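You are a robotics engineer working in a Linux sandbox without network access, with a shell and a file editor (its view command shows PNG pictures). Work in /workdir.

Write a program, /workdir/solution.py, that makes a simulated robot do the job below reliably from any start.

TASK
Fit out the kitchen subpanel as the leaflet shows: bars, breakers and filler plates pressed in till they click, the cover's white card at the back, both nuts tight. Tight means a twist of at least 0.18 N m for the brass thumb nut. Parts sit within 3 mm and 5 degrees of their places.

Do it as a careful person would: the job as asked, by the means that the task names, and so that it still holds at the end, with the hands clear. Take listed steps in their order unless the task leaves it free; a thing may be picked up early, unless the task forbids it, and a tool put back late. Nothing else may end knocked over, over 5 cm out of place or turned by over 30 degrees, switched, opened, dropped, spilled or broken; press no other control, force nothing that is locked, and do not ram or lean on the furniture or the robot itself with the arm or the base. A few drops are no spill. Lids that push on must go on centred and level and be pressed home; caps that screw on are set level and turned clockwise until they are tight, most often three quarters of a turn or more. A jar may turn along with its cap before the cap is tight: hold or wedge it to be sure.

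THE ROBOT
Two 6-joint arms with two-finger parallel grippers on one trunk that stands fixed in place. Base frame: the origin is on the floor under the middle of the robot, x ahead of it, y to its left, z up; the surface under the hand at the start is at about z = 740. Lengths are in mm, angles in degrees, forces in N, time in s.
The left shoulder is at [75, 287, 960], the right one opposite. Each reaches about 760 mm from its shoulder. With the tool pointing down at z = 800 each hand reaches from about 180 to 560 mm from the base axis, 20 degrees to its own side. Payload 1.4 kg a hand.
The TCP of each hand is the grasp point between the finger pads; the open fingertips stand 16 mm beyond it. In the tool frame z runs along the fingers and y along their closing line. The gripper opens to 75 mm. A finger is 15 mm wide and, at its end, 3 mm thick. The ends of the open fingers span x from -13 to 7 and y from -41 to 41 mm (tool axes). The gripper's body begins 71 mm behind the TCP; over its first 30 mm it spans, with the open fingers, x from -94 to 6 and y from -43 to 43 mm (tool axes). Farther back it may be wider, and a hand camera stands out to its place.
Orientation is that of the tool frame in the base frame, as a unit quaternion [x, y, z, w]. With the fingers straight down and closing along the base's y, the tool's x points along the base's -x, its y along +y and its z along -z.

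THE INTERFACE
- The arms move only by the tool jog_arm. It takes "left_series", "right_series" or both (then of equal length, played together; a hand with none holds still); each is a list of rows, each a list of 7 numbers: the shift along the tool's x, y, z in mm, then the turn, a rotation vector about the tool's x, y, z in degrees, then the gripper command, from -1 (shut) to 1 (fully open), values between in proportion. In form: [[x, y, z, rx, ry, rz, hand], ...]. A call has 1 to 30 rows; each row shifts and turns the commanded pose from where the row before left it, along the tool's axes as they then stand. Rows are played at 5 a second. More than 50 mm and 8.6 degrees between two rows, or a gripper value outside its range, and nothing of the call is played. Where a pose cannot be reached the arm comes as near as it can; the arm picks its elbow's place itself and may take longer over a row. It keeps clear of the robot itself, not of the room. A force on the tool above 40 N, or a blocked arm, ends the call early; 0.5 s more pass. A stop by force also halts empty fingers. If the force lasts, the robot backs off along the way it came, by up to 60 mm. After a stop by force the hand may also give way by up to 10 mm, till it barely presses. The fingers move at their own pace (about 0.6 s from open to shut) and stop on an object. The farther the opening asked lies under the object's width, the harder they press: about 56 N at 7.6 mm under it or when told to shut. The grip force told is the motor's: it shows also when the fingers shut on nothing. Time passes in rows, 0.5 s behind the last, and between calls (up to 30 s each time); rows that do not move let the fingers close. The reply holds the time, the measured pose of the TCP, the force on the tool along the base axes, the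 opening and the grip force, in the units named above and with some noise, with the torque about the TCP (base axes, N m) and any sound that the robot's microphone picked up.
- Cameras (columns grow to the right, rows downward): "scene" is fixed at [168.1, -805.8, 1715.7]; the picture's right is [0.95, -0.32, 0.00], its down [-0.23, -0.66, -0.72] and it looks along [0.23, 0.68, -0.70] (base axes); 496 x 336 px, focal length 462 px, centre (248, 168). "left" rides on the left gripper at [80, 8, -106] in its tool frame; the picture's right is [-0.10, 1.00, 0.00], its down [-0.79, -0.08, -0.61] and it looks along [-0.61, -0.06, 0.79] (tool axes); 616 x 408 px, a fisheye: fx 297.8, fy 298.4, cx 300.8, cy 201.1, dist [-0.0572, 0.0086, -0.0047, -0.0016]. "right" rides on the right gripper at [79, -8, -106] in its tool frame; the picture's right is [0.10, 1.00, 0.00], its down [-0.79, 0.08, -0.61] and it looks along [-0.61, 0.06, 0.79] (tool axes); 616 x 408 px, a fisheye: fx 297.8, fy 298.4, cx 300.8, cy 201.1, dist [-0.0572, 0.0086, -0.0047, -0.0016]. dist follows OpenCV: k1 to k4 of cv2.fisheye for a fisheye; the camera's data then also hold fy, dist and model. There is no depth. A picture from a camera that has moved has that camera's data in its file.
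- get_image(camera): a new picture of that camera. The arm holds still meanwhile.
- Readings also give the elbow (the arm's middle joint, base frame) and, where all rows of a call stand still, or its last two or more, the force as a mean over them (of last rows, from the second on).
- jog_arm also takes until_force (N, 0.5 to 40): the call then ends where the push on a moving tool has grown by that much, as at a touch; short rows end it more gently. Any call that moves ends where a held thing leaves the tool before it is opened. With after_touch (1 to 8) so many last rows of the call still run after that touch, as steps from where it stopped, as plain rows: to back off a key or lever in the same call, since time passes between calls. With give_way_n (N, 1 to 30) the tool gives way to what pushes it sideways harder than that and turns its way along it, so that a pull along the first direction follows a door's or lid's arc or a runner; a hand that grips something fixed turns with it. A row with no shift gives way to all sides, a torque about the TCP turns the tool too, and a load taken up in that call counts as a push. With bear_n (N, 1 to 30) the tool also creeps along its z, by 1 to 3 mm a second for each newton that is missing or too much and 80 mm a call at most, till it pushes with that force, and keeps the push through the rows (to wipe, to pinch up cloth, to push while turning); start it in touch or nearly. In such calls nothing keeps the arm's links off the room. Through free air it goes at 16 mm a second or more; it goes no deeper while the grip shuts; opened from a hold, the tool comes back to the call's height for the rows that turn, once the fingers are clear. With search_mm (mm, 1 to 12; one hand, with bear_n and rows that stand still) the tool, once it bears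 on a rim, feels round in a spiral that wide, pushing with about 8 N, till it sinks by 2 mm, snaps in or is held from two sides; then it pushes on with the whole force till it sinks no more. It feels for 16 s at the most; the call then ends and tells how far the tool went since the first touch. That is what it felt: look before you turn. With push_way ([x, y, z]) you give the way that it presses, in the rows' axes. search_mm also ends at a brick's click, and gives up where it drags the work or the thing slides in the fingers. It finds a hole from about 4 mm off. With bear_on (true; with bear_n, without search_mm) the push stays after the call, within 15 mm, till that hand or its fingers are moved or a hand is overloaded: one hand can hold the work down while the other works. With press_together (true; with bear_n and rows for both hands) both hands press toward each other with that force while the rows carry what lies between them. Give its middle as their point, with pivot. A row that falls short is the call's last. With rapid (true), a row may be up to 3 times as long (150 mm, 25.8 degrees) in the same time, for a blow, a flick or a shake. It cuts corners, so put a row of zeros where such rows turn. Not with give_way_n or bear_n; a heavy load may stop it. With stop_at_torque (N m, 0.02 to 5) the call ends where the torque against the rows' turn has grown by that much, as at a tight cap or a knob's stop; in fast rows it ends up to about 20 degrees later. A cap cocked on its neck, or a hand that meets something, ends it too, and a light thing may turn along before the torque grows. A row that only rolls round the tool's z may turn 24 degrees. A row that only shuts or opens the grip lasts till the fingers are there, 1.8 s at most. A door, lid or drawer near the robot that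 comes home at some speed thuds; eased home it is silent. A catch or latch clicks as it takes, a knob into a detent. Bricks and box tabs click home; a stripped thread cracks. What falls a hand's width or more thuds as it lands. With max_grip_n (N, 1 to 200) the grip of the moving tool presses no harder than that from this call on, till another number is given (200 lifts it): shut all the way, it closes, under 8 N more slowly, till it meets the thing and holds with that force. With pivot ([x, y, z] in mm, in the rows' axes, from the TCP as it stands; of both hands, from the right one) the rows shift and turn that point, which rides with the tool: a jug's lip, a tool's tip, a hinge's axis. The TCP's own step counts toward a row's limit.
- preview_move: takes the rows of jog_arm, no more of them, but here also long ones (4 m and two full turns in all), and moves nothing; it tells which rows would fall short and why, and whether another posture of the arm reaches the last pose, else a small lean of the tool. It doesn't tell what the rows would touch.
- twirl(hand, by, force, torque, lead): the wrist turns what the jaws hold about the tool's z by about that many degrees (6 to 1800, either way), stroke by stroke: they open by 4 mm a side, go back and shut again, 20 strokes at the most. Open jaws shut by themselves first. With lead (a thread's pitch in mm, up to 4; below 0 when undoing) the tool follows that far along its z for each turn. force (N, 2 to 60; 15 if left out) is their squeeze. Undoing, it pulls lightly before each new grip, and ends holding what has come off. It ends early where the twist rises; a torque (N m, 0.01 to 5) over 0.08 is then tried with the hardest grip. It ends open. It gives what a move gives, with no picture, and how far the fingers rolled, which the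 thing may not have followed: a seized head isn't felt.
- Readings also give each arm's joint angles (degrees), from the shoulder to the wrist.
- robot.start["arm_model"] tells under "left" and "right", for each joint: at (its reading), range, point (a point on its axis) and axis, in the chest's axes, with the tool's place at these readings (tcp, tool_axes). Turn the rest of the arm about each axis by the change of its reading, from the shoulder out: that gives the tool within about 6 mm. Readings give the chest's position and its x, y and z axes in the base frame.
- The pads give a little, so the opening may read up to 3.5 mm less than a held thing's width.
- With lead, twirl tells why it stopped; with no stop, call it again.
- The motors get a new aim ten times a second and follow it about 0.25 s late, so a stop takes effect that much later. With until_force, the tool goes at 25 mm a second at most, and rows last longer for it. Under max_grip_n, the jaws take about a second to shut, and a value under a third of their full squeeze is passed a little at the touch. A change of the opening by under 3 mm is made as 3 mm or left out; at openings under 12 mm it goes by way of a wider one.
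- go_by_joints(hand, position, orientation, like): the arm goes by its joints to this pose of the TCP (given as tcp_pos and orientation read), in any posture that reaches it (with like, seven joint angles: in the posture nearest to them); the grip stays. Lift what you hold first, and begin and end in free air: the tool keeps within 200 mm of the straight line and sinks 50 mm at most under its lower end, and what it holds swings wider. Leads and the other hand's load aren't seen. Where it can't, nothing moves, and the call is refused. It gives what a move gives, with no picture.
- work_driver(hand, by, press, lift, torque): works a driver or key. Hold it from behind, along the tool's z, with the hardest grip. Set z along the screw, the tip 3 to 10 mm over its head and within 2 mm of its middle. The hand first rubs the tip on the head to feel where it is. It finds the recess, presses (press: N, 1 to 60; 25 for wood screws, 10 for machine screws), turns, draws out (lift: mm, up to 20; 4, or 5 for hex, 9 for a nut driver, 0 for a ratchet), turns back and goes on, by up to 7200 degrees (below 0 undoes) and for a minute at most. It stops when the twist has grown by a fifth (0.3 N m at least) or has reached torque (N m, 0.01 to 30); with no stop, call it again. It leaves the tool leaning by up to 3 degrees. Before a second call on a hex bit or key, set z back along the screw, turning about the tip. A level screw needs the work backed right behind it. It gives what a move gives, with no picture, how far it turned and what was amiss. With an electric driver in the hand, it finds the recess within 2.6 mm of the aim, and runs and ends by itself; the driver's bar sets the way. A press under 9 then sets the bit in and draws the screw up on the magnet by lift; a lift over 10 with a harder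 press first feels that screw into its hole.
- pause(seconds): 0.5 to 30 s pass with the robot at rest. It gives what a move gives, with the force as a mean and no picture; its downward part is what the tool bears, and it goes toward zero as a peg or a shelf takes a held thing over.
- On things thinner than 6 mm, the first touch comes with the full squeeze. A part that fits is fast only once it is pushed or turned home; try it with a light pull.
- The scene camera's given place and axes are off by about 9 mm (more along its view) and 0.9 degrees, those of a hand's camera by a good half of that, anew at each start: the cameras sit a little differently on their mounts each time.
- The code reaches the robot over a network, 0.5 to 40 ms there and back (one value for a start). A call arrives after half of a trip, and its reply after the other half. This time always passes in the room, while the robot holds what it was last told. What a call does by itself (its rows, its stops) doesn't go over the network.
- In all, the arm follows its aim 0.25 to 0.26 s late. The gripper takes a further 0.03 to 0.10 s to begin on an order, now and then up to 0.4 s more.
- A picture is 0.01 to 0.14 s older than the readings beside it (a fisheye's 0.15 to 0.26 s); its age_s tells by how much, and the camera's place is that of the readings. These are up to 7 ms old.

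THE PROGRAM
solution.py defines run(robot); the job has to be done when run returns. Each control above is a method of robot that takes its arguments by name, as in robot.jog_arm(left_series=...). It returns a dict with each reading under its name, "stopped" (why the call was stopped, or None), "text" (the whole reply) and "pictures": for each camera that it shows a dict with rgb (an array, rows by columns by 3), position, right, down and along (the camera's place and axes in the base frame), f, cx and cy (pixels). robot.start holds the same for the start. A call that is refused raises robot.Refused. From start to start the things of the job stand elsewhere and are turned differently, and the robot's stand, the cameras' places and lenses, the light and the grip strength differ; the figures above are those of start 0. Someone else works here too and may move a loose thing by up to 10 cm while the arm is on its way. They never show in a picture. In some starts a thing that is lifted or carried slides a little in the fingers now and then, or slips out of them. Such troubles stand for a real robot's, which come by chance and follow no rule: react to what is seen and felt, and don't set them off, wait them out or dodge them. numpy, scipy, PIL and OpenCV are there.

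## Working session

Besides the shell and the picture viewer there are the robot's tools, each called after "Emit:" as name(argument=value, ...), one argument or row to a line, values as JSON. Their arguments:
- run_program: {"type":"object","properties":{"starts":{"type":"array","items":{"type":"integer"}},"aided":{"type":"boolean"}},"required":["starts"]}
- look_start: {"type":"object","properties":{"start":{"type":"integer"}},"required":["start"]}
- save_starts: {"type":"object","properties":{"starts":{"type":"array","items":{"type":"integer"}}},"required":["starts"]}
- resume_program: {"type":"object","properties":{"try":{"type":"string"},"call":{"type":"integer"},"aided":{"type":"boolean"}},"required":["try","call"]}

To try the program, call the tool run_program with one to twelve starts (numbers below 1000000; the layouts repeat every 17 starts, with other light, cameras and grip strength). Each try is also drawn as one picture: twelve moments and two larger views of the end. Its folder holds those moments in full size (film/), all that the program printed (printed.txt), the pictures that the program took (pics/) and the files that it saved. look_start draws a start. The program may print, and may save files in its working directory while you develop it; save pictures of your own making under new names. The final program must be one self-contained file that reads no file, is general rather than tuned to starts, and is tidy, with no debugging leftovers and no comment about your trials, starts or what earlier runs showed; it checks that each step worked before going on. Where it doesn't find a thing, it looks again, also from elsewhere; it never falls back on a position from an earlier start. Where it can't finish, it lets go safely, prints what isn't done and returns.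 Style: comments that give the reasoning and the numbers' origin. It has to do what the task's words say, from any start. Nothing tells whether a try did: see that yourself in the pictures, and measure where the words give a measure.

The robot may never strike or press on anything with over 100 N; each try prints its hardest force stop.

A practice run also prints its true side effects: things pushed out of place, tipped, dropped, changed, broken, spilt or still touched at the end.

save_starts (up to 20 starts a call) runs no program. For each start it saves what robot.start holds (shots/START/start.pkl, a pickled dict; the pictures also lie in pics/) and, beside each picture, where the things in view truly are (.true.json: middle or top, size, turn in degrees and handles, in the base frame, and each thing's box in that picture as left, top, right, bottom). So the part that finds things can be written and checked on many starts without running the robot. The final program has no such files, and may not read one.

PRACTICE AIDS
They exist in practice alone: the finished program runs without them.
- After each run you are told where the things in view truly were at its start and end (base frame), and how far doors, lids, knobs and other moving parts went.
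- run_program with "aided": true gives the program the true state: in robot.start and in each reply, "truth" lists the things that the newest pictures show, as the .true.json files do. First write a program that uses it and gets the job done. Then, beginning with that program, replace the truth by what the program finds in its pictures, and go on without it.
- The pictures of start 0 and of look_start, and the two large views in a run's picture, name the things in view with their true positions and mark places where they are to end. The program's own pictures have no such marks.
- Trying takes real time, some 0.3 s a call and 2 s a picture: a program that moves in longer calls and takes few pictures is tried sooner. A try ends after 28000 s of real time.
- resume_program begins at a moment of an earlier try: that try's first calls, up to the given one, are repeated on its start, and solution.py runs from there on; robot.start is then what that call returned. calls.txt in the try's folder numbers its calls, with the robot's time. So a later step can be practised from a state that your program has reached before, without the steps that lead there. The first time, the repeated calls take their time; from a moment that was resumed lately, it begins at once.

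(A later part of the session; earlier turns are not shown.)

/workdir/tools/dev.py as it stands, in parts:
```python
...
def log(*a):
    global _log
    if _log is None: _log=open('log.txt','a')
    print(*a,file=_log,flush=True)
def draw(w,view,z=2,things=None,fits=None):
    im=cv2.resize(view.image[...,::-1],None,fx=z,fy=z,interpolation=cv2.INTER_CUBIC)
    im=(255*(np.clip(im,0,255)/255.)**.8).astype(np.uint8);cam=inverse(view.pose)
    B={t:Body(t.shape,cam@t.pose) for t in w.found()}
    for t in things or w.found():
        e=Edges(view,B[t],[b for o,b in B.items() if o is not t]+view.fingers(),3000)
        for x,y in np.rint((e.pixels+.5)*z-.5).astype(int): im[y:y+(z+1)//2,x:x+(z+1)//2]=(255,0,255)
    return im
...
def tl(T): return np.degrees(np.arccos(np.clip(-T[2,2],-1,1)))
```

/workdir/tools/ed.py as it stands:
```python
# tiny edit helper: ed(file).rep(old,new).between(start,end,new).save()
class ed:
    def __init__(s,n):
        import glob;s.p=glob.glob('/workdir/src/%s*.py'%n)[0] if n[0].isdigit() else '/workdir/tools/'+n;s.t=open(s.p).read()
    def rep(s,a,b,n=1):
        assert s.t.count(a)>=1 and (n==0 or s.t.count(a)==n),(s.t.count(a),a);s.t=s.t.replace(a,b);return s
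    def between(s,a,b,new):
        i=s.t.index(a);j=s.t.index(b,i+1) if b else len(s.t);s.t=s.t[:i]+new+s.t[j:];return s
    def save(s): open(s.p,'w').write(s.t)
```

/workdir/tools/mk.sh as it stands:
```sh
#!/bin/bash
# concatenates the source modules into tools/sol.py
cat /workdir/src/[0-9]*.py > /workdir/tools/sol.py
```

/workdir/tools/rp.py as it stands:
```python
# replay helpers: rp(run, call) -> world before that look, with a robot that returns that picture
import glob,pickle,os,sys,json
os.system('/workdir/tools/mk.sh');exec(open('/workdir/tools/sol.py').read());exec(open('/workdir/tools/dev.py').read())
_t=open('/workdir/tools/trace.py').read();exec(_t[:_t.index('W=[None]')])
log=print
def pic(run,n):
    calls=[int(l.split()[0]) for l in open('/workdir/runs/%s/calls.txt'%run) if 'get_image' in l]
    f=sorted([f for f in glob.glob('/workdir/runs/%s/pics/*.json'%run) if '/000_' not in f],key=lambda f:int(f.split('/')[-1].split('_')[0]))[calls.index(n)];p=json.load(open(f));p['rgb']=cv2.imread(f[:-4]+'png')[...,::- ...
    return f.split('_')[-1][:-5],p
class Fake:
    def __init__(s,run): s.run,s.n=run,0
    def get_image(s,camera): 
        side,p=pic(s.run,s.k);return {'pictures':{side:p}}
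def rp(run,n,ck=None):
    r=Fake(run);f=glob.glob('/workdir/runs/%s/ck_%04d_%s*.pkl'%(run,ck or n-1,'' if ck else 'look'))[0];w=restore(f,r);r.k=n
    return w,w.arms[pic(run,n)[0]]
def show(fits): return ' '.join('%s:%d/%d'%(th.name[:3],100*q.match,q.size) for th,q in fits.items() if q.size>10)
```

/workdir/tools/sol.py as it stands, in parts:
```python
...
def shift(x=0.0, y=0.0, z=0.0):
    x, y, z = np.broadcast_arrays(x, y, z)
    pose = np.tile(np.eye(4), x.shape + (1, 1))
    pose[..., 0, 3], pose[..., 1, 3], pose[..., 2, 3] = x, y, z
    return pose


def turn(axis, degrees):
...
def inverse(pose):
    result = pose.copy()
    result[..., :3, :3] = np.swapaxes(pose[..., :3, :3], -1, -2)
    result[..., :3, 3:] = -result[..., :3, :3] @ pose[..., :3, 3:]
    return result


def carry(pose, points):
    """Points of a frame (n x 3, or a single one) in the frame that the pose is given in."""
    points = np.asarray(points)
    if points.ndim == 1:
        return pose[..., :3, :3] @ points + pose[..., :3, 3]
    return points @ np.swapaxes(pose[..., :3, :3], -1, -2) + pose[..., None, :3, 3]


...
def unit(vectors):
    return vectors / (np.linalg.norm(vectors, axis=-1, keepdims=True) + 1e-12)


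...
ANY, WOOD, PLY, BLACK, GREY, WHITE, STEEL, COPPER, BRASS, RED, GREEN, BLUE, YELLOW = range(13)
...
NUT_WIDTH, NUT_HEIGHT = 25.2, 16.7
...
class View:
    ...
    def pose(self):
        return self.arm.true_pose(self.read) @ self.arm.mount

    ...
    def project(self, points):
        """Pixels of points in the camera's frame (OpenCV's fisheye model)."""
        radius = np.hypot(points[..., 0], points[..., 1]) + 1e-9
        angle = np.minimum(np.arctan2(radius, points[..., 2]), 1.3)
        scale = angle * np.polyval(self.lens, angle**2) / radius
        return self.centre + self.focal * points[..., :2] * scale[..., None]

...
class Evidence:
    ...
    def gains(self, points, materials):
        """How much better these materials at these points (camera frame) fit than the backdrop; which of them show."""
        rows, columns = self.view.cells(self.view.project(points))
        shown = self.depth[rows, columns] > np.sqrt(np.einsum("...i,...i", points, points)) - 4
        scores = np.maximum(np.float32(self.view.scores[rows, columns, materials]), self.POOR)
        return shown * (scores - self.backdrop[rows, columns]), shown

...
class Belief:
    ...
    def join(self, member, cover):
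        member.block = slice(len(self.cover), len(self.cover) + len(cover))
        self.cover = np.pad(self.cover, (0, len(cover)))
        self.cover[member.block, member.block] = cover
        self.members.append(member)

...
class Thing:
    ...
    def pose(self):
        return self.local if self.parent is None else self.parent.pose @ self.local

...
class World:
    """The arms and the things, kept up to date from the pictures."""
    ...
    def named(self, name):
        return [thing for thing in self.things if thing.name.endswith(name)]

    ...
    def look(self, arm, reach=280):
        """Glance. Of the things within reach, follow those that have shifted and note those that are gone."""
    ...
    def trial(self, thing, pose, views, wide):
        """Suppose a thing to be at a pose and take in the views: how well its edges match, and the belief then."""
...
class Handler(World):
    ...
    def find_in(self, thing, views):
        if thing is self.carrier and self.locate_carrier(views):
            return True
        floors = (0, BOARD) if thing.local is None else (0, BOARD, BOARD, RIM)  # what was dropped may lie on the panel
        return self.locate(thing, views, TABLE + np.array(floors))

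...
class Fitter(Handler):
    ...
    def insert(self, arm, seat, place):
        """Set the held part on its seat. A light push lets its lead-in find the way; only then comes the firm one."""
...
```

```bash
cd /workdir; grep -v "^    look" runs/034_start85/log.txt | sed -n '/INSTALL filler/,$p' | cut -c1-200 | head -50; grep -n "filler" runs/034_start85/log.txt | head -8 | cut -c1-200
```

```text
INSTALL filler [915 t1595 c303] 417MB
  plan 0.1s filler [ 492. -204.  756.] yaw-91 tilt1 right fam0 tilt29>30 skew0 [375.   1. 740.] up1.0
  take [915 t1595 c303]
    down [ 0.1 -0.7  0.3  0.3 -0.1 -0. ] [-1. -0.  1.]
  took True w48.4/48.8 [-2.4  0.1 -0.6 -0.2  0.7  0.1]
  plan 0.0s filler [ 489. -203.  852.] yaw-91 tilt2 right fam-1 tilt30>31 skew0 [376.   1. 740.] up1.0
  set_down [929 t1619 c306]
    down [-1.9 -0.4 -0.7 -0.  -0.5 -0.1] [ 0. -0.  4.]
  lies filler [376.   3. 747.] yaw-87 tilt0 [-1.7 -0.3 -0.  -0.   0.1 -0.1]
  plan 0.0s filler [376.   3. 747.] yaw-87 tilt0 left fam0 tilt0>0 skew0 FINAL
  take [944 t1637 c309]
    down [-0.1  0.8 -0.9  0.  -0.   0. ] [-1.  0.  0.]
  took True w48.4/48.8 [-2.  -0.1 -0.2  0.   1.1 -0.2]
  plan 0.0s filler [376.   4. 851.] yaw-87 tilt2 left fam-1 tilt1>1 skew0 FINAL
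  insert [954 t1656 c311] tilt1
      ! 964  heard: snap
    press 24 moved [-0.4  0.1 -1.5] [-0. -2.  0.] True
INSTALL filler [968 t1675 c314] 417MB
  plan 0.3s filler [882. -36. 745.] yaw2 tilt3 None
    follow filler
   choose True filler [732. -17. 752.] yaw-171 tilt173
 SETBACK [977 t1693 c316] no way to bring a filler to its place
  plan 0.4s filler [732. -17. 752.] yaw-171 tilt173 None
  plan 0.4s filler [732. -17. 752.] yaw-171 tilt173 None
   choose True filler [735. -20. 748.] yaw-173 tilt174
 SETBACK [984 t1708 c319] no way to bring a filler to its place
  plan 0.4s filler [735. -20. 748.] yaw-173 tilt174 None
  plan 0.4s filler [735. -20. 748.] yaw-173 tilt174 None
   choose True filler [733. -20. 748.] yaw3 tilt180
 SETBACK [990 t1722 c322] no way to bring a filler to its place
  plan 0.4s filler [733. -20. 748.] yaw3 tilt180 None
  plan 0.4s filler [733. -20. 748.] yaw3 tilt180 None
    follow filler
   choose True filler [734. -15. 748.] yaw2 tilt180
 SETBACK [996 t1735 c325] no way to bring a filler to its place
FAILED INSTALL filler
INSTALL filler [996 t1735 c325] 417MB
  plan 0.4s filler [734. -15. 748.] yaw2 tilt180 None
  plan 0.4s filler [734. -15. 748.] yaw2 tilt180 None
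   choose True filler [736. -31. 747.] yaw6 tilt159
 SETBACK [1002 t1749 c328] no way to bring a filler to its place
  plan 0.4s filler [736. -31. 747.] yaw6 tilt159 None
  plan 0.4s filler [736. -31. 747.] yaw6 tilt159 None
   choose True filler [733. -23. 750.] yaw-174 tilt162
 SETBACK [1008 t1762 c331] no way to bring a filler to its place
  plan 0.4s filler [733. -23. 750.] yaw-174 tilt162 None
  plan 0.4s filler [733. -23. 750.] yaw-174 tilt162 None
   choose True filler [737. -35. 745.] yaw-172 tilt155
 SETBACK [1014 t1776 c334] no way to bring a filler to its place
  plan 0.4s filler [737. -35. 745.] yaw-172 tilt155 None
14:   choose False filler ?
15:   choose False filler ?
16:   choose False filler ?
17:   choose True filler [878. -38. 751.] yaw3 tilt9
18:   choose False filler ?
19:   choose False filler ?
20:   choose False filler ?
21:   choose True filler [ 493. -203.  756.] yaw-91 tilt9
```

```bash
cd /workdir/runs/034_start88; sed -n '/insert \[665/,/stroke left 23/p' log.txt | cut -c1-220 | awk 'NR<8 || NR%6==0 || NR>75' | head -70; python3 - <<'E'
import cv2,glob,numpy as np
fs=sorted(glob.glob('o*.jpg'));ns=[int(f[1:5]) for f in fs]
pick=[min(ns,key=lambda n:abs(n-k)) for k in (648,652,655,658,665,668,680,818,822,831,870,1045)]
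T=[]
for n in pick:
    im=cv2.resize(cv2.imread('o%04d.jpg'%n),(616,408),interpolation=cv2.INTER_AREA)[40:340,110:510];cv2.putText(im,str(n),(5,20),0,.7,(0,0,255),2);T.append(im)
cv2.imwrite('/workdir/v/a.png',np.vstack([np.hstack(T[k:k+4]) for k in (0,4,8)]))
E
```

```text
  insert [665 t1042 c226] tilt30
    look 667 l d1.4/0.1 enc:60/45 nut:31/42 hand[-0.1 -0.1  0.1 -0.3  0.3 -0. ] rel[-0.7 -1.6 51.7 -1.1  0.2 -0.4] F[-1.  0. -0.] TRUE[ 2.7 -0.6 52.7] 25.0/117
    look 670 l d1.1/0.2 enc:65/45 nut:34/40 hand[ 0.   0.1 -0.1  0.2 -0.4  0. ] rel[-0.5  0.7 35.6  0.1 -0.8  0.2] F[-0.  0.  0.] TRUE[ 0.5 -0.9 36.7] 26.0/116
    look 672 l d1.2/0.3 enc:66/35 nut:35/39 hand[-0.   0.   0.3  0.4 -0.2  0. ] rel[-1.9  0.7 25.   0.5 -0.2  0.4] F[-1.  0.  0.] TRUE[ 1.1 -2.2 26.7] 25.0/117
    look 674 l d1.1/0.1 enc:70/34 nut:31/40 hand[ 0.  -0.1 -0.1 -0.5  0.5 -0. ] rel[-0.8 -0.1 19.4 -0.3  0.7  0.1] F[-1. -1.  0.] TRUE[ 1.7 -0.3 20.7] 24.0/117
    look 676 l d0.5/0.1 enc:65/42 nut:34/40 hand[-0.   0.   0.1  0.   0.2 -0. ] rel[10.9  5.8  8.5  1.3 -1.8 -0.4] F[ 1. -1.  3.] TRUE[-8.9  6.1  9.7] 26.0/114
    look 680 l d1.8/0.2 enc:60/37 nut:36/41 hand[ 0.   0.  -0.2  0.1 -0.4  0. ] rel[ 2.5 -1.6 26.5 -0.1 -0.6 -0.5] F[ 1. -0. -1.] TRUE[ 1.6  2.9 27.7] 24.0/116
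    look 688 l d0.8/0.1 enc:63/40 nut:43/40 hand[-0.   0.  -0.1  0.2 -0.1 -0. ] rel[ 2.4  2.  18.9  0.5 -0.5 -0.1] F[ 1. -1.  1.] TRUE[-3.7  2.4 18.7] 17.0/125
    look 700 l d0.7/0.0 enc:60/38 nut:45/40 hand[ 0.   0.  -0.   0.  -0.3 -0. ] rel[ 3.1  2.  18.4  0.4 -0.9 -0. ] F[ 0. -0.  1.] TRUE[-4.4  3.7 17.7] 18.0/125
    look 715 l d1.0/0.2 enc:68/36 nut:44/40 hand[-0.1  0.1 -0.   0.2  0.1 -0. ] rel[ 1.3  2.2 23.7  0.4 -0.3 -0. ] F[-0.  0. -0.] TRUE[-4.   1.5 22.7] 17.0/126
    look 728 l d0.8/0.2 enc:69/34 nut:44/40 hand[-0.1  0.   0.  -0.   0.1 -0. ] rel[ 2.4  0.2 20.5  0.2 -0.4 -0. ] F[-2.  1.  0.] TRUE[-2.5  3.1 19.7] 17.0/126
    look 742 l d1.0/0.1 enc:64/35 nut:40/39 hand[-0.1  0.1  0.   0.1  0.2 -0. ] rel[-1.1  0.7 20.1  0.4 -0.  -0.1] F[-1.  1.  0.] TRUE[-1.4 -0.3 19.7] 15.0/127
    look 754 l d0.6/0.2 enc:66/41 nut:41/39 hand[ 0.  -0.   0.  -0.1  0.   0. ] rel[-0.6  1.  20.1  0.3 -0.3  0.1] F[-1.  0.  7.] TRUE[-1.2  0.6 19.7] 16.0/127
    look 769 l d1.1/0.2 enc:63/40 nut:35/37 hand[-0.1 -0.1 -0.  -0.2  0.  -0. ] rel[-0.6  2.2 24.1  0.2 -0.2  0. ] F[-1. -0. -0.] TRUE[-2.4 -0.  27.7] 1.0/176
    follow nut
    look 795 l d0.9/0.0 enc:69/35 nut:48/34 hand[-0.2  0.2 -0.1 -0.2  0.1 -0. ] rel[ 6.4  3.9 11.2  0.7 -1.1 -0.2] F[ 2. -0.  4.] TRUE[-9.2  5.2 11.7] 1.0/173
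    look 809 l d0.9/0.1 enc:66/30 nut:42/37 hand[-0.   0.  -0.1 -0.1 -0.  -0. ] rel[-2.1 -1.1  2.5  0.1 -0.2  0. ] F[ 1. -1.  2.] TRUE[-0.2  0.3  3.7] 1.0/172
    look 818 l d1.1/0.2 enc:66/44 
  take [820 t1192 c262]
    follow nut
    look 822 l d0.9/0.1  
    look 824 l d1.0/0.1  
    down [-0.4  1.1  4.  -0.3 -0.1 -0.1] [ 2.  0. -1.]
    follow nut
    look 831 l d1.6/0.2 nut:63/37 hand[ -0.1   0.1 -11.2  -1.2  -1.9  -0. ]
  took True w25.5/25.2 [-1.6 -0.   7.  -0.1  2.4 -0. ]
  plan 0.0s nut [578. 258. 845.] yaw-56 tilt1 left fam-1 tilt8>8 skew0 FINAL
  insert [831 t1205 c265] tilt8
    look 835 l d1.8/0.3 nut:60/37 hand[-0.  -0.1 -0.1  0.  -0.   0. ] rel[ 0.9  1.7 51.1  0.7  0.3  0.5] F[ 2.  0. -1.] TRUE[ 2.4 -1.5 55.7] -32.0/179
    look 838 l d1.0/0.2 nut:53/37 hand[ 0.   0.  -0.1  0.2 -0.  -0. ] rel[-0.3  0.6 33.2  0.1  0.   0.1] F[ 1. -0. -0.] TRUE[ 2.   0.7 37.7] -32.0/179
    look 840 l d0.8/0.1 nut:54/37 hand[ 0.   0.1 -0.  -0.  -0.  -0. ] rel[-0.7 -1.2 30.1 -0.3  0.1  0.1] F[-1.  1.  0.] TRUE[ 0.1  1.3 34.7] -32.0/178
    look 842 l d1.1/0.1 nut:50/37 hand[-0.  -0.   0.  -0.   0.1 -0. ] rel[-0.3  0.3 24.2 -0.1  0.1  0.1] F[1. 0. 0.] TRUE[ 1.1  1.  28.7] -32.0/178
    look 844 l d0.8/0.2 nut:53/37 hand[ 0. -0.  0. -0.  0.  0.] rel[ 0.4  0.8 20.   0.2 -0.2 -0.2] F[-2.  1. -0.] TRUE[ 1.7 -0.3 24.7] -33.0/179
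    look 846 l d0.7/0.1 nut:51/37 hand[-0.  -0.  -0.   0.1  0.   0. ] rel[-0.9 -1.7 18.8 -0.3  0.3 -0.2] F[0. 0. 0.] TRUE[-0.9  1.6 23.7] -33.0/178
    look 848 l d1.1/0.2 nut:53/37 hand[-0.1  0.1 -0.1  0.1  0.4 -0. ] rel[ 0.5  0.6 14.2  0.1  0.2 -0.1] F[ 0. -0. -0.] TRUE[ 0.8  0.  18.7] -33.0/179
    look 850 l d1.0/0.2 enc:73/41 nut:49/37 hand[0.  0.1 0.1 0.3 0.1 0. ] rel[ 0.4 -0.9 -2.5  0.3  0.3 -0.1] F[0. 0. 0.] TRUE[-0.2  0.3  1.7] -33.0/179
    look 855 l d1.3/0.2 nut:23/37 
 RECOVER [855 t1233 c269] ['nut']
    follow nut
    look 857 l d1.3/0.2 enc:70/48 
    follow nut
    look 859 l d0.8/0.1 enc:66/46 
    follow nut
    look 861 l d0.6/0.1  
  plan 0.0s nut [576. 253. 810.] yaw88 tilt2 left fam1 tilt10>10 skew0 FINAL
  take [861 t1243 c271]
    follow nut
    look 863 l d0.9/0.1  
    look 865 l d0.4/0.2  
    down [-0.4 -0.5  0.9 -0.   0.1 -0.1] [1. 1. 0.]
    follow nut
    look 870 l d1.1/0.3 nut:64/36 hand[ 1.9  0.6 -6.3  0.   0.5 -0. ]
  took True w25.2/25.2 [-2.7  0.1  5.  -0.1  0.4  0. ]
  plan 0.0s nut [578. 258. 849.] yaw87 tilt1 left fam-1 tilt10>10 skew0 FINAL
  insert [870 t1255 c274] tilt10
    look 873 l d1.6/0.3 nut:60/35 hand[-0.   0.1 -0.   0.3 -0.3  0. ] rel[-0.9 -0.7 54.6  0.4 -0.6  0.3] F[2. 0. 0.] TRUE[ 0.5 -0.9 59.7] -75.0/178
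    look 876 l d1.0/0.1 nut:53/35 hand[-0.  -0.1 -0.1 -0.   0.2 -0. ] rel[ 0.8 -0.7 35.4  0.2  0.2 -0.1] F[-1. -0.  0.] TRUE[ 1.7 -0.3 39.7] -75.0/179
    look 878 l d1.1/0.1 nut:55/35 hand[-0.  0.  0.  0.  0.  0.] rel[ 0.4  0.3 27.5  0.2  0.1 -0.1] F[-2. -0.  1.] TRUE[ 1.1  1.  31.7] -75.0/179
    look 880 l d0.9/0.0 nut:52/35 hand[-0.  -0.   0.   0.1  0.1  0. ] rel[ 0.3  0.2 23.  -0.1 -0.  -0.1] F[-1.  0. -0.] TRUE[ 1.1  1.  27.7] -75.0/179
    look 882 l d1.1/0.1 nut:51/34 hand[ 0.1 -0.   0.  -0.  -0.2 -0. ] rel[-0.   1.  20.1 -0.  -0.2 -0.1] F[-0.  0. -1.] TRUE[ 0.1  1.3 24.7] -75.0/179
    look 884 l d0.7/0.1 nut:52/36 hand[-0.1  0.   0.   0.   0.1 -0. ] rel[-0.7  0.4 15.8  0.1  0.2  0.2] F[-0.  1. -0.] TRUE[-0.2  0.3 20.7] -75.0/179
    look 886 l d0.8/0.2 nut:55/29 hand[ 0.1 -0.1  0.  -0.1 -0.4 -0. ] rel[ 0.   0.4 -5.   0.2 -0.1 -0. ] F[ 0. -1.  0.] TRUE[ 0.8  0.  -0.3] -75.0/179
    look 891 l d1.3/0.3 nut:35/37 
  stroke left 23 tilt20 z19.7
```

View /workdir/v/a.png

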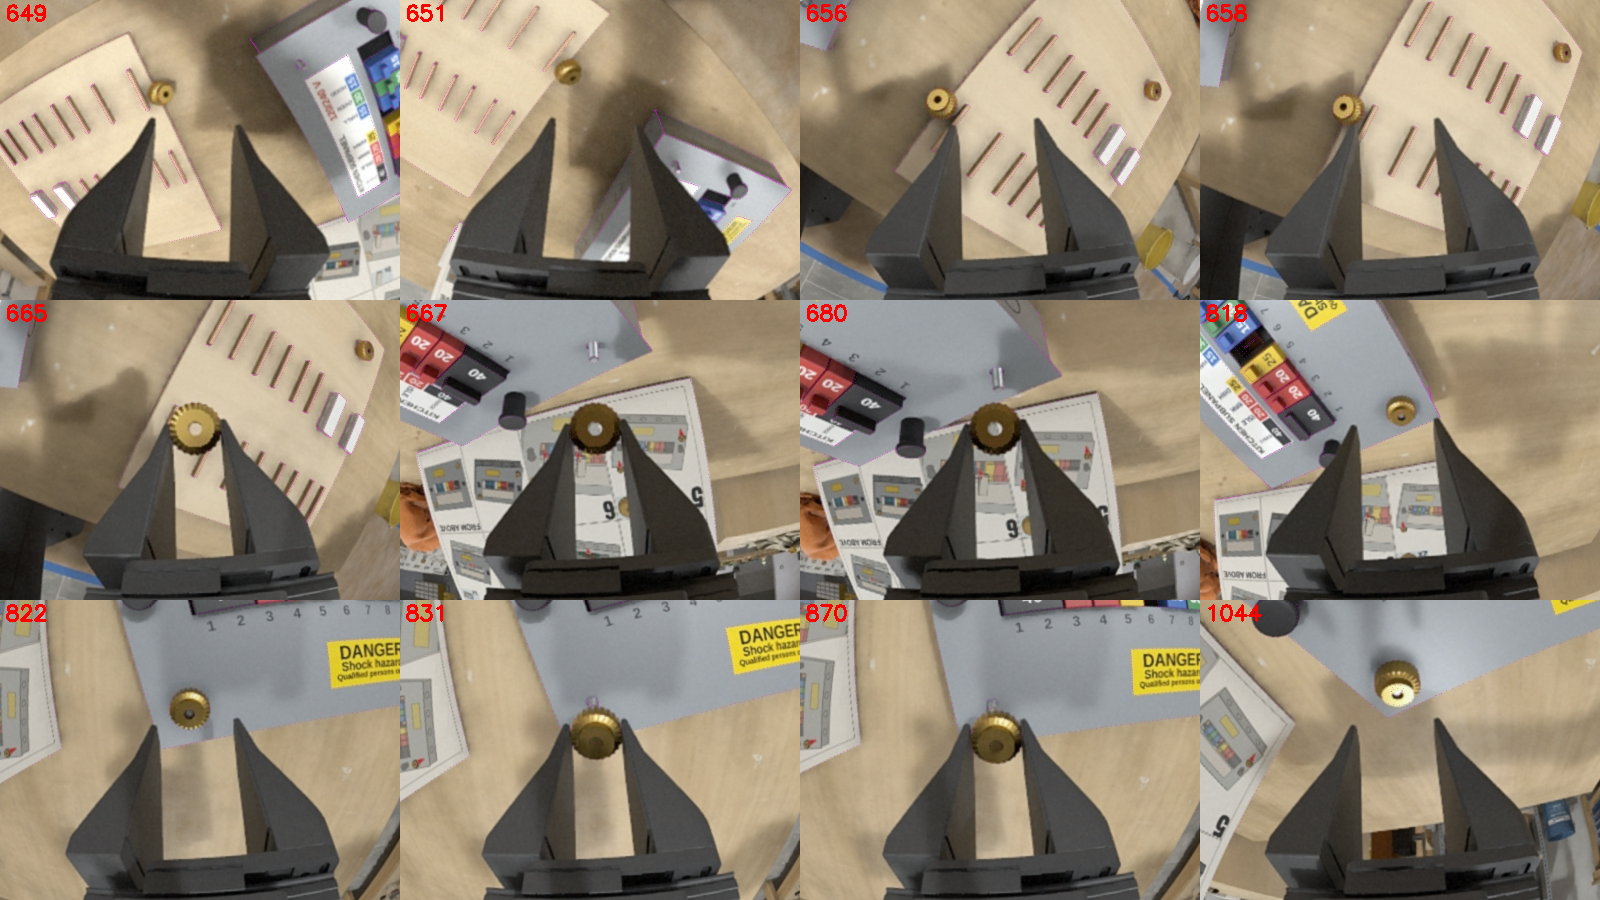

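```bash
cd /workdir/tools; cat > t78.py <<'E'
exec(open('rp.py').read())
_ch=World.choose
def choose(self,thing,options,views,wide):
    most=max(g for _,g in options)
    print('  ',' '.join('%.0f:g%.2f/m%.2f'%(180-tl(p),g/most,self.trial(thing,p,views,wide).match) for p,g in options))
    return _ch(self,thing,options,views,wide)
World.choose=choose
T=[]
for run,last in (('034_start88',653),('034_start88',820),('034_start88',861),('034_start88',634)):
    calls=[int(l.split()[0]) for l in open('/workdir/runs/%s/calls.txt'%run) if 'get_image' in l]
    ns=[n for n in calls if n<=last][-3:];V=[]
    for n in ns:
        w,arm=rp(run,n);w.look(arm,400);V.append(w.view)
    for v in V: v.arm=arm
    th=min([t for t in w.named('nut') if t.parent is None],key=lambda t:np.linalg.norm(t.middle-arm.pose[:3,3]));w.lost.add(th);print(ns,w.find_in(th,V),th.middle,180-tl(th.pose))
    col=[]
    for n,v in zip(ns,V):
        c=v.project(carry(inverse(v.pose),th.middle));d=np.linalg.norm(th.middle-v.pose[:3,3]);r=int(22*300/d);z=6;print(d.round(),end=' ')
        crop=lambda im:cv2.resize(cv2.getRectSubPix(im,(2*r*z,2*r*z),(float(c[0]*z),float(c[1]*z))),(220,220),interpolation=cv2.INTER_AREA)
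        col+=[crop(cv2.resize(pic(run,n)[1]['rgb'][...,::-1],None,fx=z,fy=z,interpolation=cv2.INTER_CUBIC)),crop(draw(w,v,z,[th]))]
    T.append(np.hstack(col))
cv2.imwrite('/workdir/v/a.png',np.vstack(T))
E
python3 t78.py; head -40 ../runs/034_start85/log.txt | cut -c1-150; python3 - <<'E'
import cv2,numpy as np
T=[cv2.resize(cv2.imread('/workdir/runs/034_start85/o%04d.jpg'%n),(616,408),interpolation=cv2.INTER_AREA) for n in (973,977,984)]
cv2.imwrite('/workdir/v/b.png',np.hstack(T))
E
```

```text
   42:g1.00/m0.58 48:g1.00/m0.55 50:g1.00/m0.58 7:g0.97/m0.55 42:g0.96/m0.57 53:g1.00/m0.54 179:g0.98/m0.50 53:g0.98/m0.55 0:g0.96/m0.54 90:g0.94/m0.52 90:g0.92/m0.48
[649, 651, 653] True [416.  -94.5 751.1] 43.83584936050357
312.0 300.0 294.0    174:g1.00/m0.69 78:g0.97/m0.52 14:g0.95/m0.67 51:g0.94/m0.56 72:g0.93/m0.55 0:g1.00/m0.70 180:g0.99/m0.71 53:g0.96/m0.58 90:g0.93/m0.54 53:g0.93/m0.55 90:g0.89/m0.50
[816, 818, 820] True [579.8 257.6 800.1] 0.7496757010580382
266.0 267.0 263.0    12:g1.00/m0.68 176:g0.98/m0.72 52:g0.94/m0.60 31:g0.92/m0.63 0:g1.00/m0.71 180:g0.99/m0.72 90:g0.91/m0.54 90:g0.87/m0.49 53:g0.82/m0.51 52:g0.81/m0.47
[857, 859, 861] True [581.5 257.9 798.6] 3.078196334446716
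265.0 270.0 265.0    57:g1.00/m0.62 59:g0.91/m0.51 41:g0.91/m0.52 65:g0.91/m0.46 7:g0.90/m0.49 53:g1.00/m0.63 53:g0.97/m0.62 0:g0.90/m0.48 90:g0.89/m0.43 179:g0.89/m0.46 90:g0.88/m0.51
[630, 632, 634] True [416.4 -68.1 751.9] 53.501990793717354
302.0 306.0 304.0  SURVEY [0 t0 c1]
   choose True cover [517. 498. 753.] yaw90 tilt0
   choose True leaflet [789. 146. 872.] yaw2 tilt0
   choose True red breaker [433. -64. 782.] yaw88 tilt0
   choose True red breaker [ 390. -182.  782.] yaw-91 tilt0
   choose True blue breaker [ 390. -127.  783.] yaw-91 tilt0
   choose True blue breaker [ 388. -238.  782.] yaw-91 tilt0
   choose True green breaker [ 501. -104.  782.] yaw-91 tilt0
   choose True yellow breaker [ 500. -158.  782.] yaw-91 tilt0
   choose True black breaker [346. -57. 782.] yaw-6 tilt0
   choose True carrier [ 485. -149.  748.] yaw-1 tilt0
   choose True neutral bar [ 577. -104.  763.] yaw89 tilt0
   choose True ground bar [ 615. -211.  763.] yaw89 tilt0
   choose False filler ?
   choose False filler ?
   choose False filler ?
   choose True filler [878. -38. 751.] yaw3 tilt9
   choose False filler ?
   choose False filler ?
   choose False filler ?
   choose True filler [ 493. -203.  756.] yaw-91 tilt9
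   choose True nut [ 567. -245.  757.] yaw-50 tilt0
   choose True nut [674.  33. 748.] yaw-160 tilt0
 surveyed [30 t57 c74] [] [(array([ 0.3,  0.6,  0.6,  3.7,  1.1, -3.6]), array([-0.3, -0.7])), (array([ 0.9,  0.5, -0.1, -1.5, -1.7, -1.1]), array([ 0
  plan 5.4s nut [674.  33. 748.] yaw-160 tilt0 left fam7 tilt52>50 skew9 [422. 110. 748.] up1.0
  take [30 t57 c81]
    look 33 l d2.8/0.2 enc:77/73 
    look 35 l d1.2/0.4 enc:82/143 car:40/69 nut:32/41 
    down [ 1.9 -0.7  1.6 -0.  -0.  -0.1] [ 4. -1. -0.]
    look 42 l d3.2/0.2 enc:81/100 nut:72/23 hand[ 0.1  0.4 -0.4  0.2 -3.7  0.1]
  took True w25.7/25.2 [-0.5 -0.1  1.3  2.3  2.  -2.8]
FETCH [42 t107 c84] nut [668.  37. 848.] yaw-164 tilt5
  plan 0.0s nut [668.  37. 848.] yaw-164 tilt5 left fam-1 tilt50>52 skew0 FINAL
  set_down [42 t107 c85]
    follow leaflet
    look 44 l d3.7/0.3 enc:78/200 nut:70/23 hand[ 0.1  0.3 -0.   0.4 -0.5 -0.1]
    look 46 l d2.2/0.2 enc:81/186 car:48/54 nut:79/23 hand[-0.2  0.1 -0.2  0.1 -0.1  0. ]
    down [-0.7  0.4 -0.2  0.1 -0.   0.1] [-0.  0.  1.]
    look 53 l d1.0/0.1 enc:81/251 
  lies nut [620.  17. 748.] yaw177 tilt0 [ 0.   3.1  0.1 -0.1 -0.1  1.5][ WARN:0@0.008] global loadsave.cpp:275 findDecoder imread_('/workdir/runs/034_start85/o0973.jpg'): can't open/read file: check file path/integrity
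Traceback (most recent call last):
  File "<stdin>", line 2, in <module>
cv2.error: OpenCV(4.12.0) /io/opencv/modules/imgproc/src/resize.cpp:4208: error: (-215:Assertion failed) !ssize.empty() in function 'resize'
```

View /workdir/v/a.png

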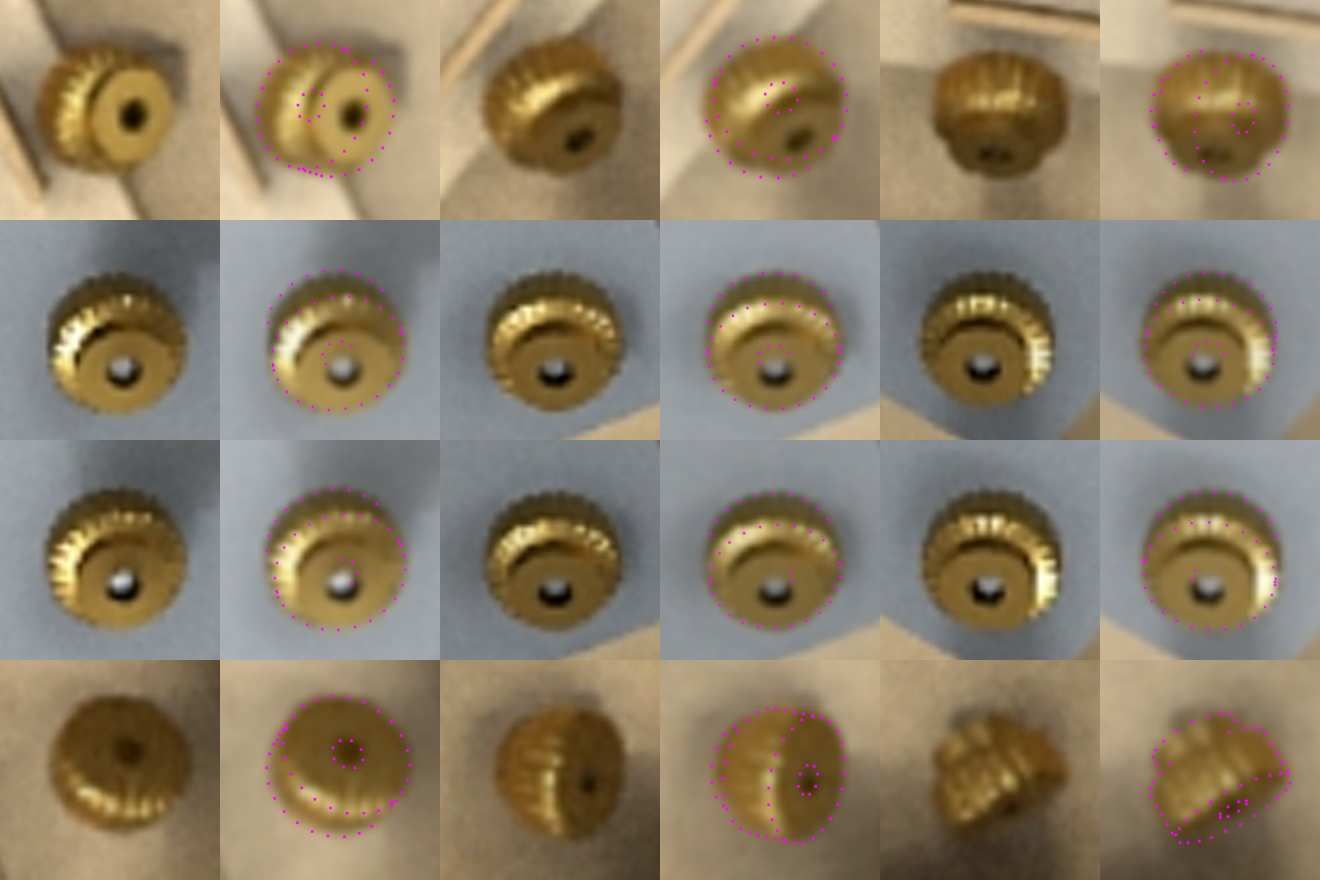

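View /workdir/v/b.png

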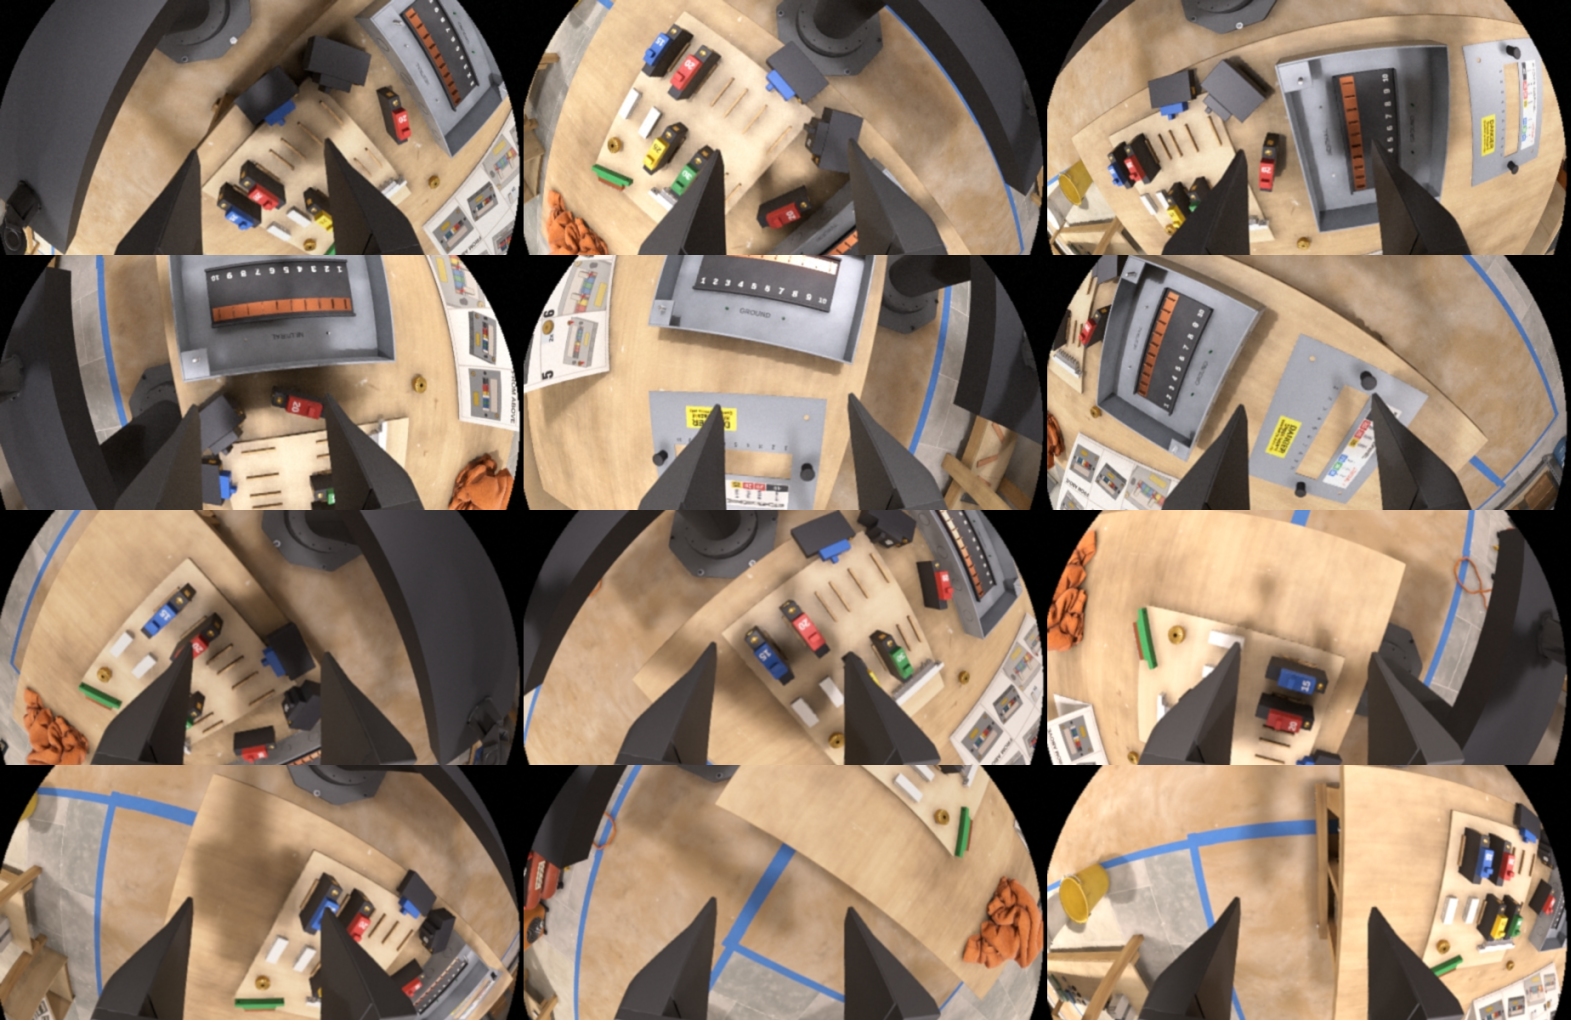

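```bash
cd /workdir/tools; ls ../runs/034_start88/pics | head -8; cat > /tmp/e.py <<'E'
import sys;sys.path.insert(0,'/workdir/tools')
from ed import ed
ed('45').rep('''        self.view, self.pose = view, view.pose
''','''        self.view, self.pose, self.kind = view, view.pose, kind
''').rep('''    POOR = -3.5  # all scores below this count alike: the pixel shows something else
''','''    POOR = -3.5  # all scores below this count alike: the pixel shows something else
    HOLE = carry(turn(Z, 60 * np.arange(6)), (1.6, 0, 0))  # points in a nut's hole, and on the face round it
    FACE = carry(turn(Z, 22.5 * np.arange(16)) @ shift(8 * [5.2, 7.2]), (0, 0, 0))
''').rep('''        return np.array([(gains * pixels).sum(1), (shown * pixels).sum(1)])
''','''        gain, seen = (gains * pixels).sum(1), (shown * pixels).sum(1)
        return np.array([gain + 3 * seen * self.hole(poses, cameras) if self.kind.round else gain, seen])

    def hole(self, poses, cameras):
        """A nut's outline hardly changes as it tips. What tells is its hole, a spot unlike the even face round it.

        Gives, for the end that each pose turns to the camera, by how much more the spot differs than the face does.
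        """
        ends = NUT_HEIGHT * (cameras[:, Z] > NUT_HEIGHT / 2)
        points = np.float32(carry(poses @ shift(z=ends), np.vstack([self.HOLE, self.FACE])))
        light = np.log(cv2.remap(self.view.image, self.view.project(points), None, cv2.INTER_LINEAR).mean(-1) + 8)
        off = np.minimum(np.abs(light - np.median(light[:, 6:], 1, keepdims=True)), 0.4)
        facing = np.clip(np.abs(unit(cameras - np.outer(ends, (0, 0, 1)))[:, Z]) * 2 - 0.4, 0, 1)
        return (off[:, :6].mean(1) - off[:, 6:].mean(1)) * facing * self.gains(points, BRASS)[1].all(1)
''').save()
E
python3 /tmp/e.py; python3 t78.py
```

```text
000_left.json
000_left.png
000_right.json
000_right.png
000_scene.json
000_scene.png
004_left.json
004_left.png
   146:g1.00/m0.66 53:g0.92/m0.56 59:g0.90/m0.55 53:g0.93/m0.52 53:g0.92/m0.53 90:g0.71/m0.54 90:g0.70/m0.52 0:g0.68/m0.56 180:g0.66/m0.52
[649, 651, 653] True [414.6 -93.9 754.2] 141.60559884427312
308.0 297.0 291.0    175:g0.98/m0.70 12:g0.85/m0.71 180:g1.00/m0.69 0:g0.80/m0.71 53:g0.68/m0.58 90:g0.62/m0.54 90:g0.58/m0.49 53:g0.56/m0.51
[816, 818, 820] True [580.1 257.8 805. ] 179.9242649976061
261.0 263.0 259.0    178:g1.00/m0.72 13:g0.88/m0.69 180:g0.99/m0.72 0:g0.82/m0.70 53:g0.68/m0.56 53:g0.68/m0.60 90:g0.63/m0.53 90:g0.63/m0.53
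[857, 859, 861] True [580.9 258.2 805. ] 179.72078836069892
259.0 264.0 260.0    51:g1.00/m0.62 146:g0.87/m0.44 53:g0.99/m0.63 53:g0.98/m0.62 90:g0.72/m0.44 90:g0.71/m0.45 0:g0.70/m0.48 180:g0.70/m0.45
[630, 632, 634] True [416.5 -68.  751.9] 53.46880993528009
302.0 306.0 304.0 
```

View /workdir/v/a.png

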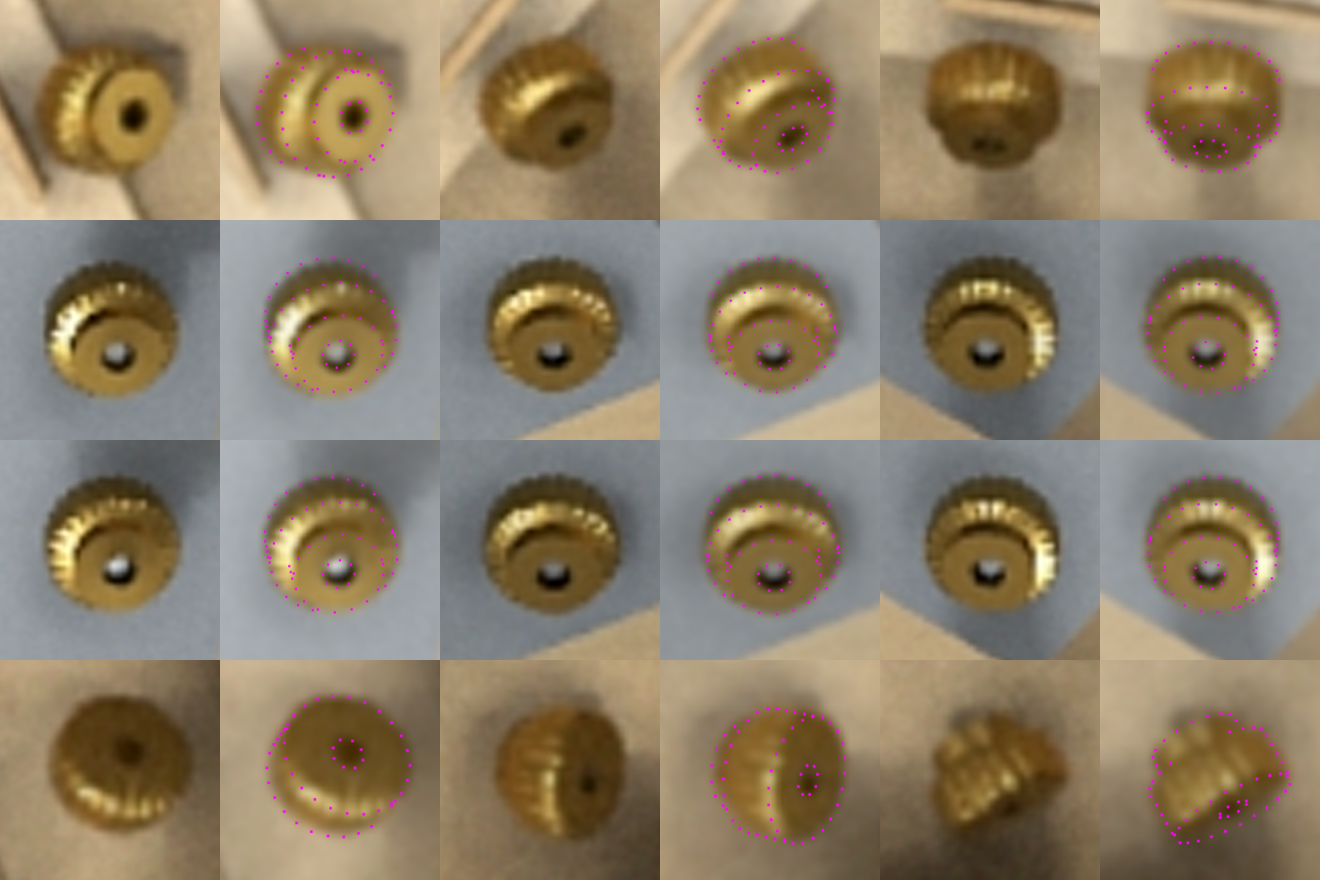

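```bash
cd /workdir; ls; wc -l src/[0-9]*.py; ps aux | grep python | head; cat tools/mk.sh tools/mkd.sh
```

```text
pics
runs
shots
solution.py
src
src_bak1
src_bak2
src_bak3
src_bak4
src_bak5
src_bak6
src_bak7
src_bak8
start0
tools
v
   162 src/10_geometry.py
   100 src/20_shapes.py
   124 src/30_models.py
   230 src/40_vision.py
   204 src/45_search.py
   133 src/50_belief.py
   239 src/60_arm.py
   319 src/70_world.py
   366 src/80_plan.py
   288 src/85_handle.py
   373 src/90_job.py
  2538 total
agent    15678  0.0  0.0   4320  2680 ?        S    03:59   0:00 grep python
#!/bin/bash
# concatenates the source modules into tools/sol.py
cat /workdir/src/[0-9]*.py > /workdir/tools/sol.py
#!/bin/bash
# solution.py = modules + dev tracing (+ extra files)
/workdir/tools/mk.sh; cat /workdir/tools/sol.py /workdir/tools/dev.py /workdir/tools/trace.py "$@" > /workdir/solution.py; python3 -c "exec(open('/workdir/solution.py').read())"
```

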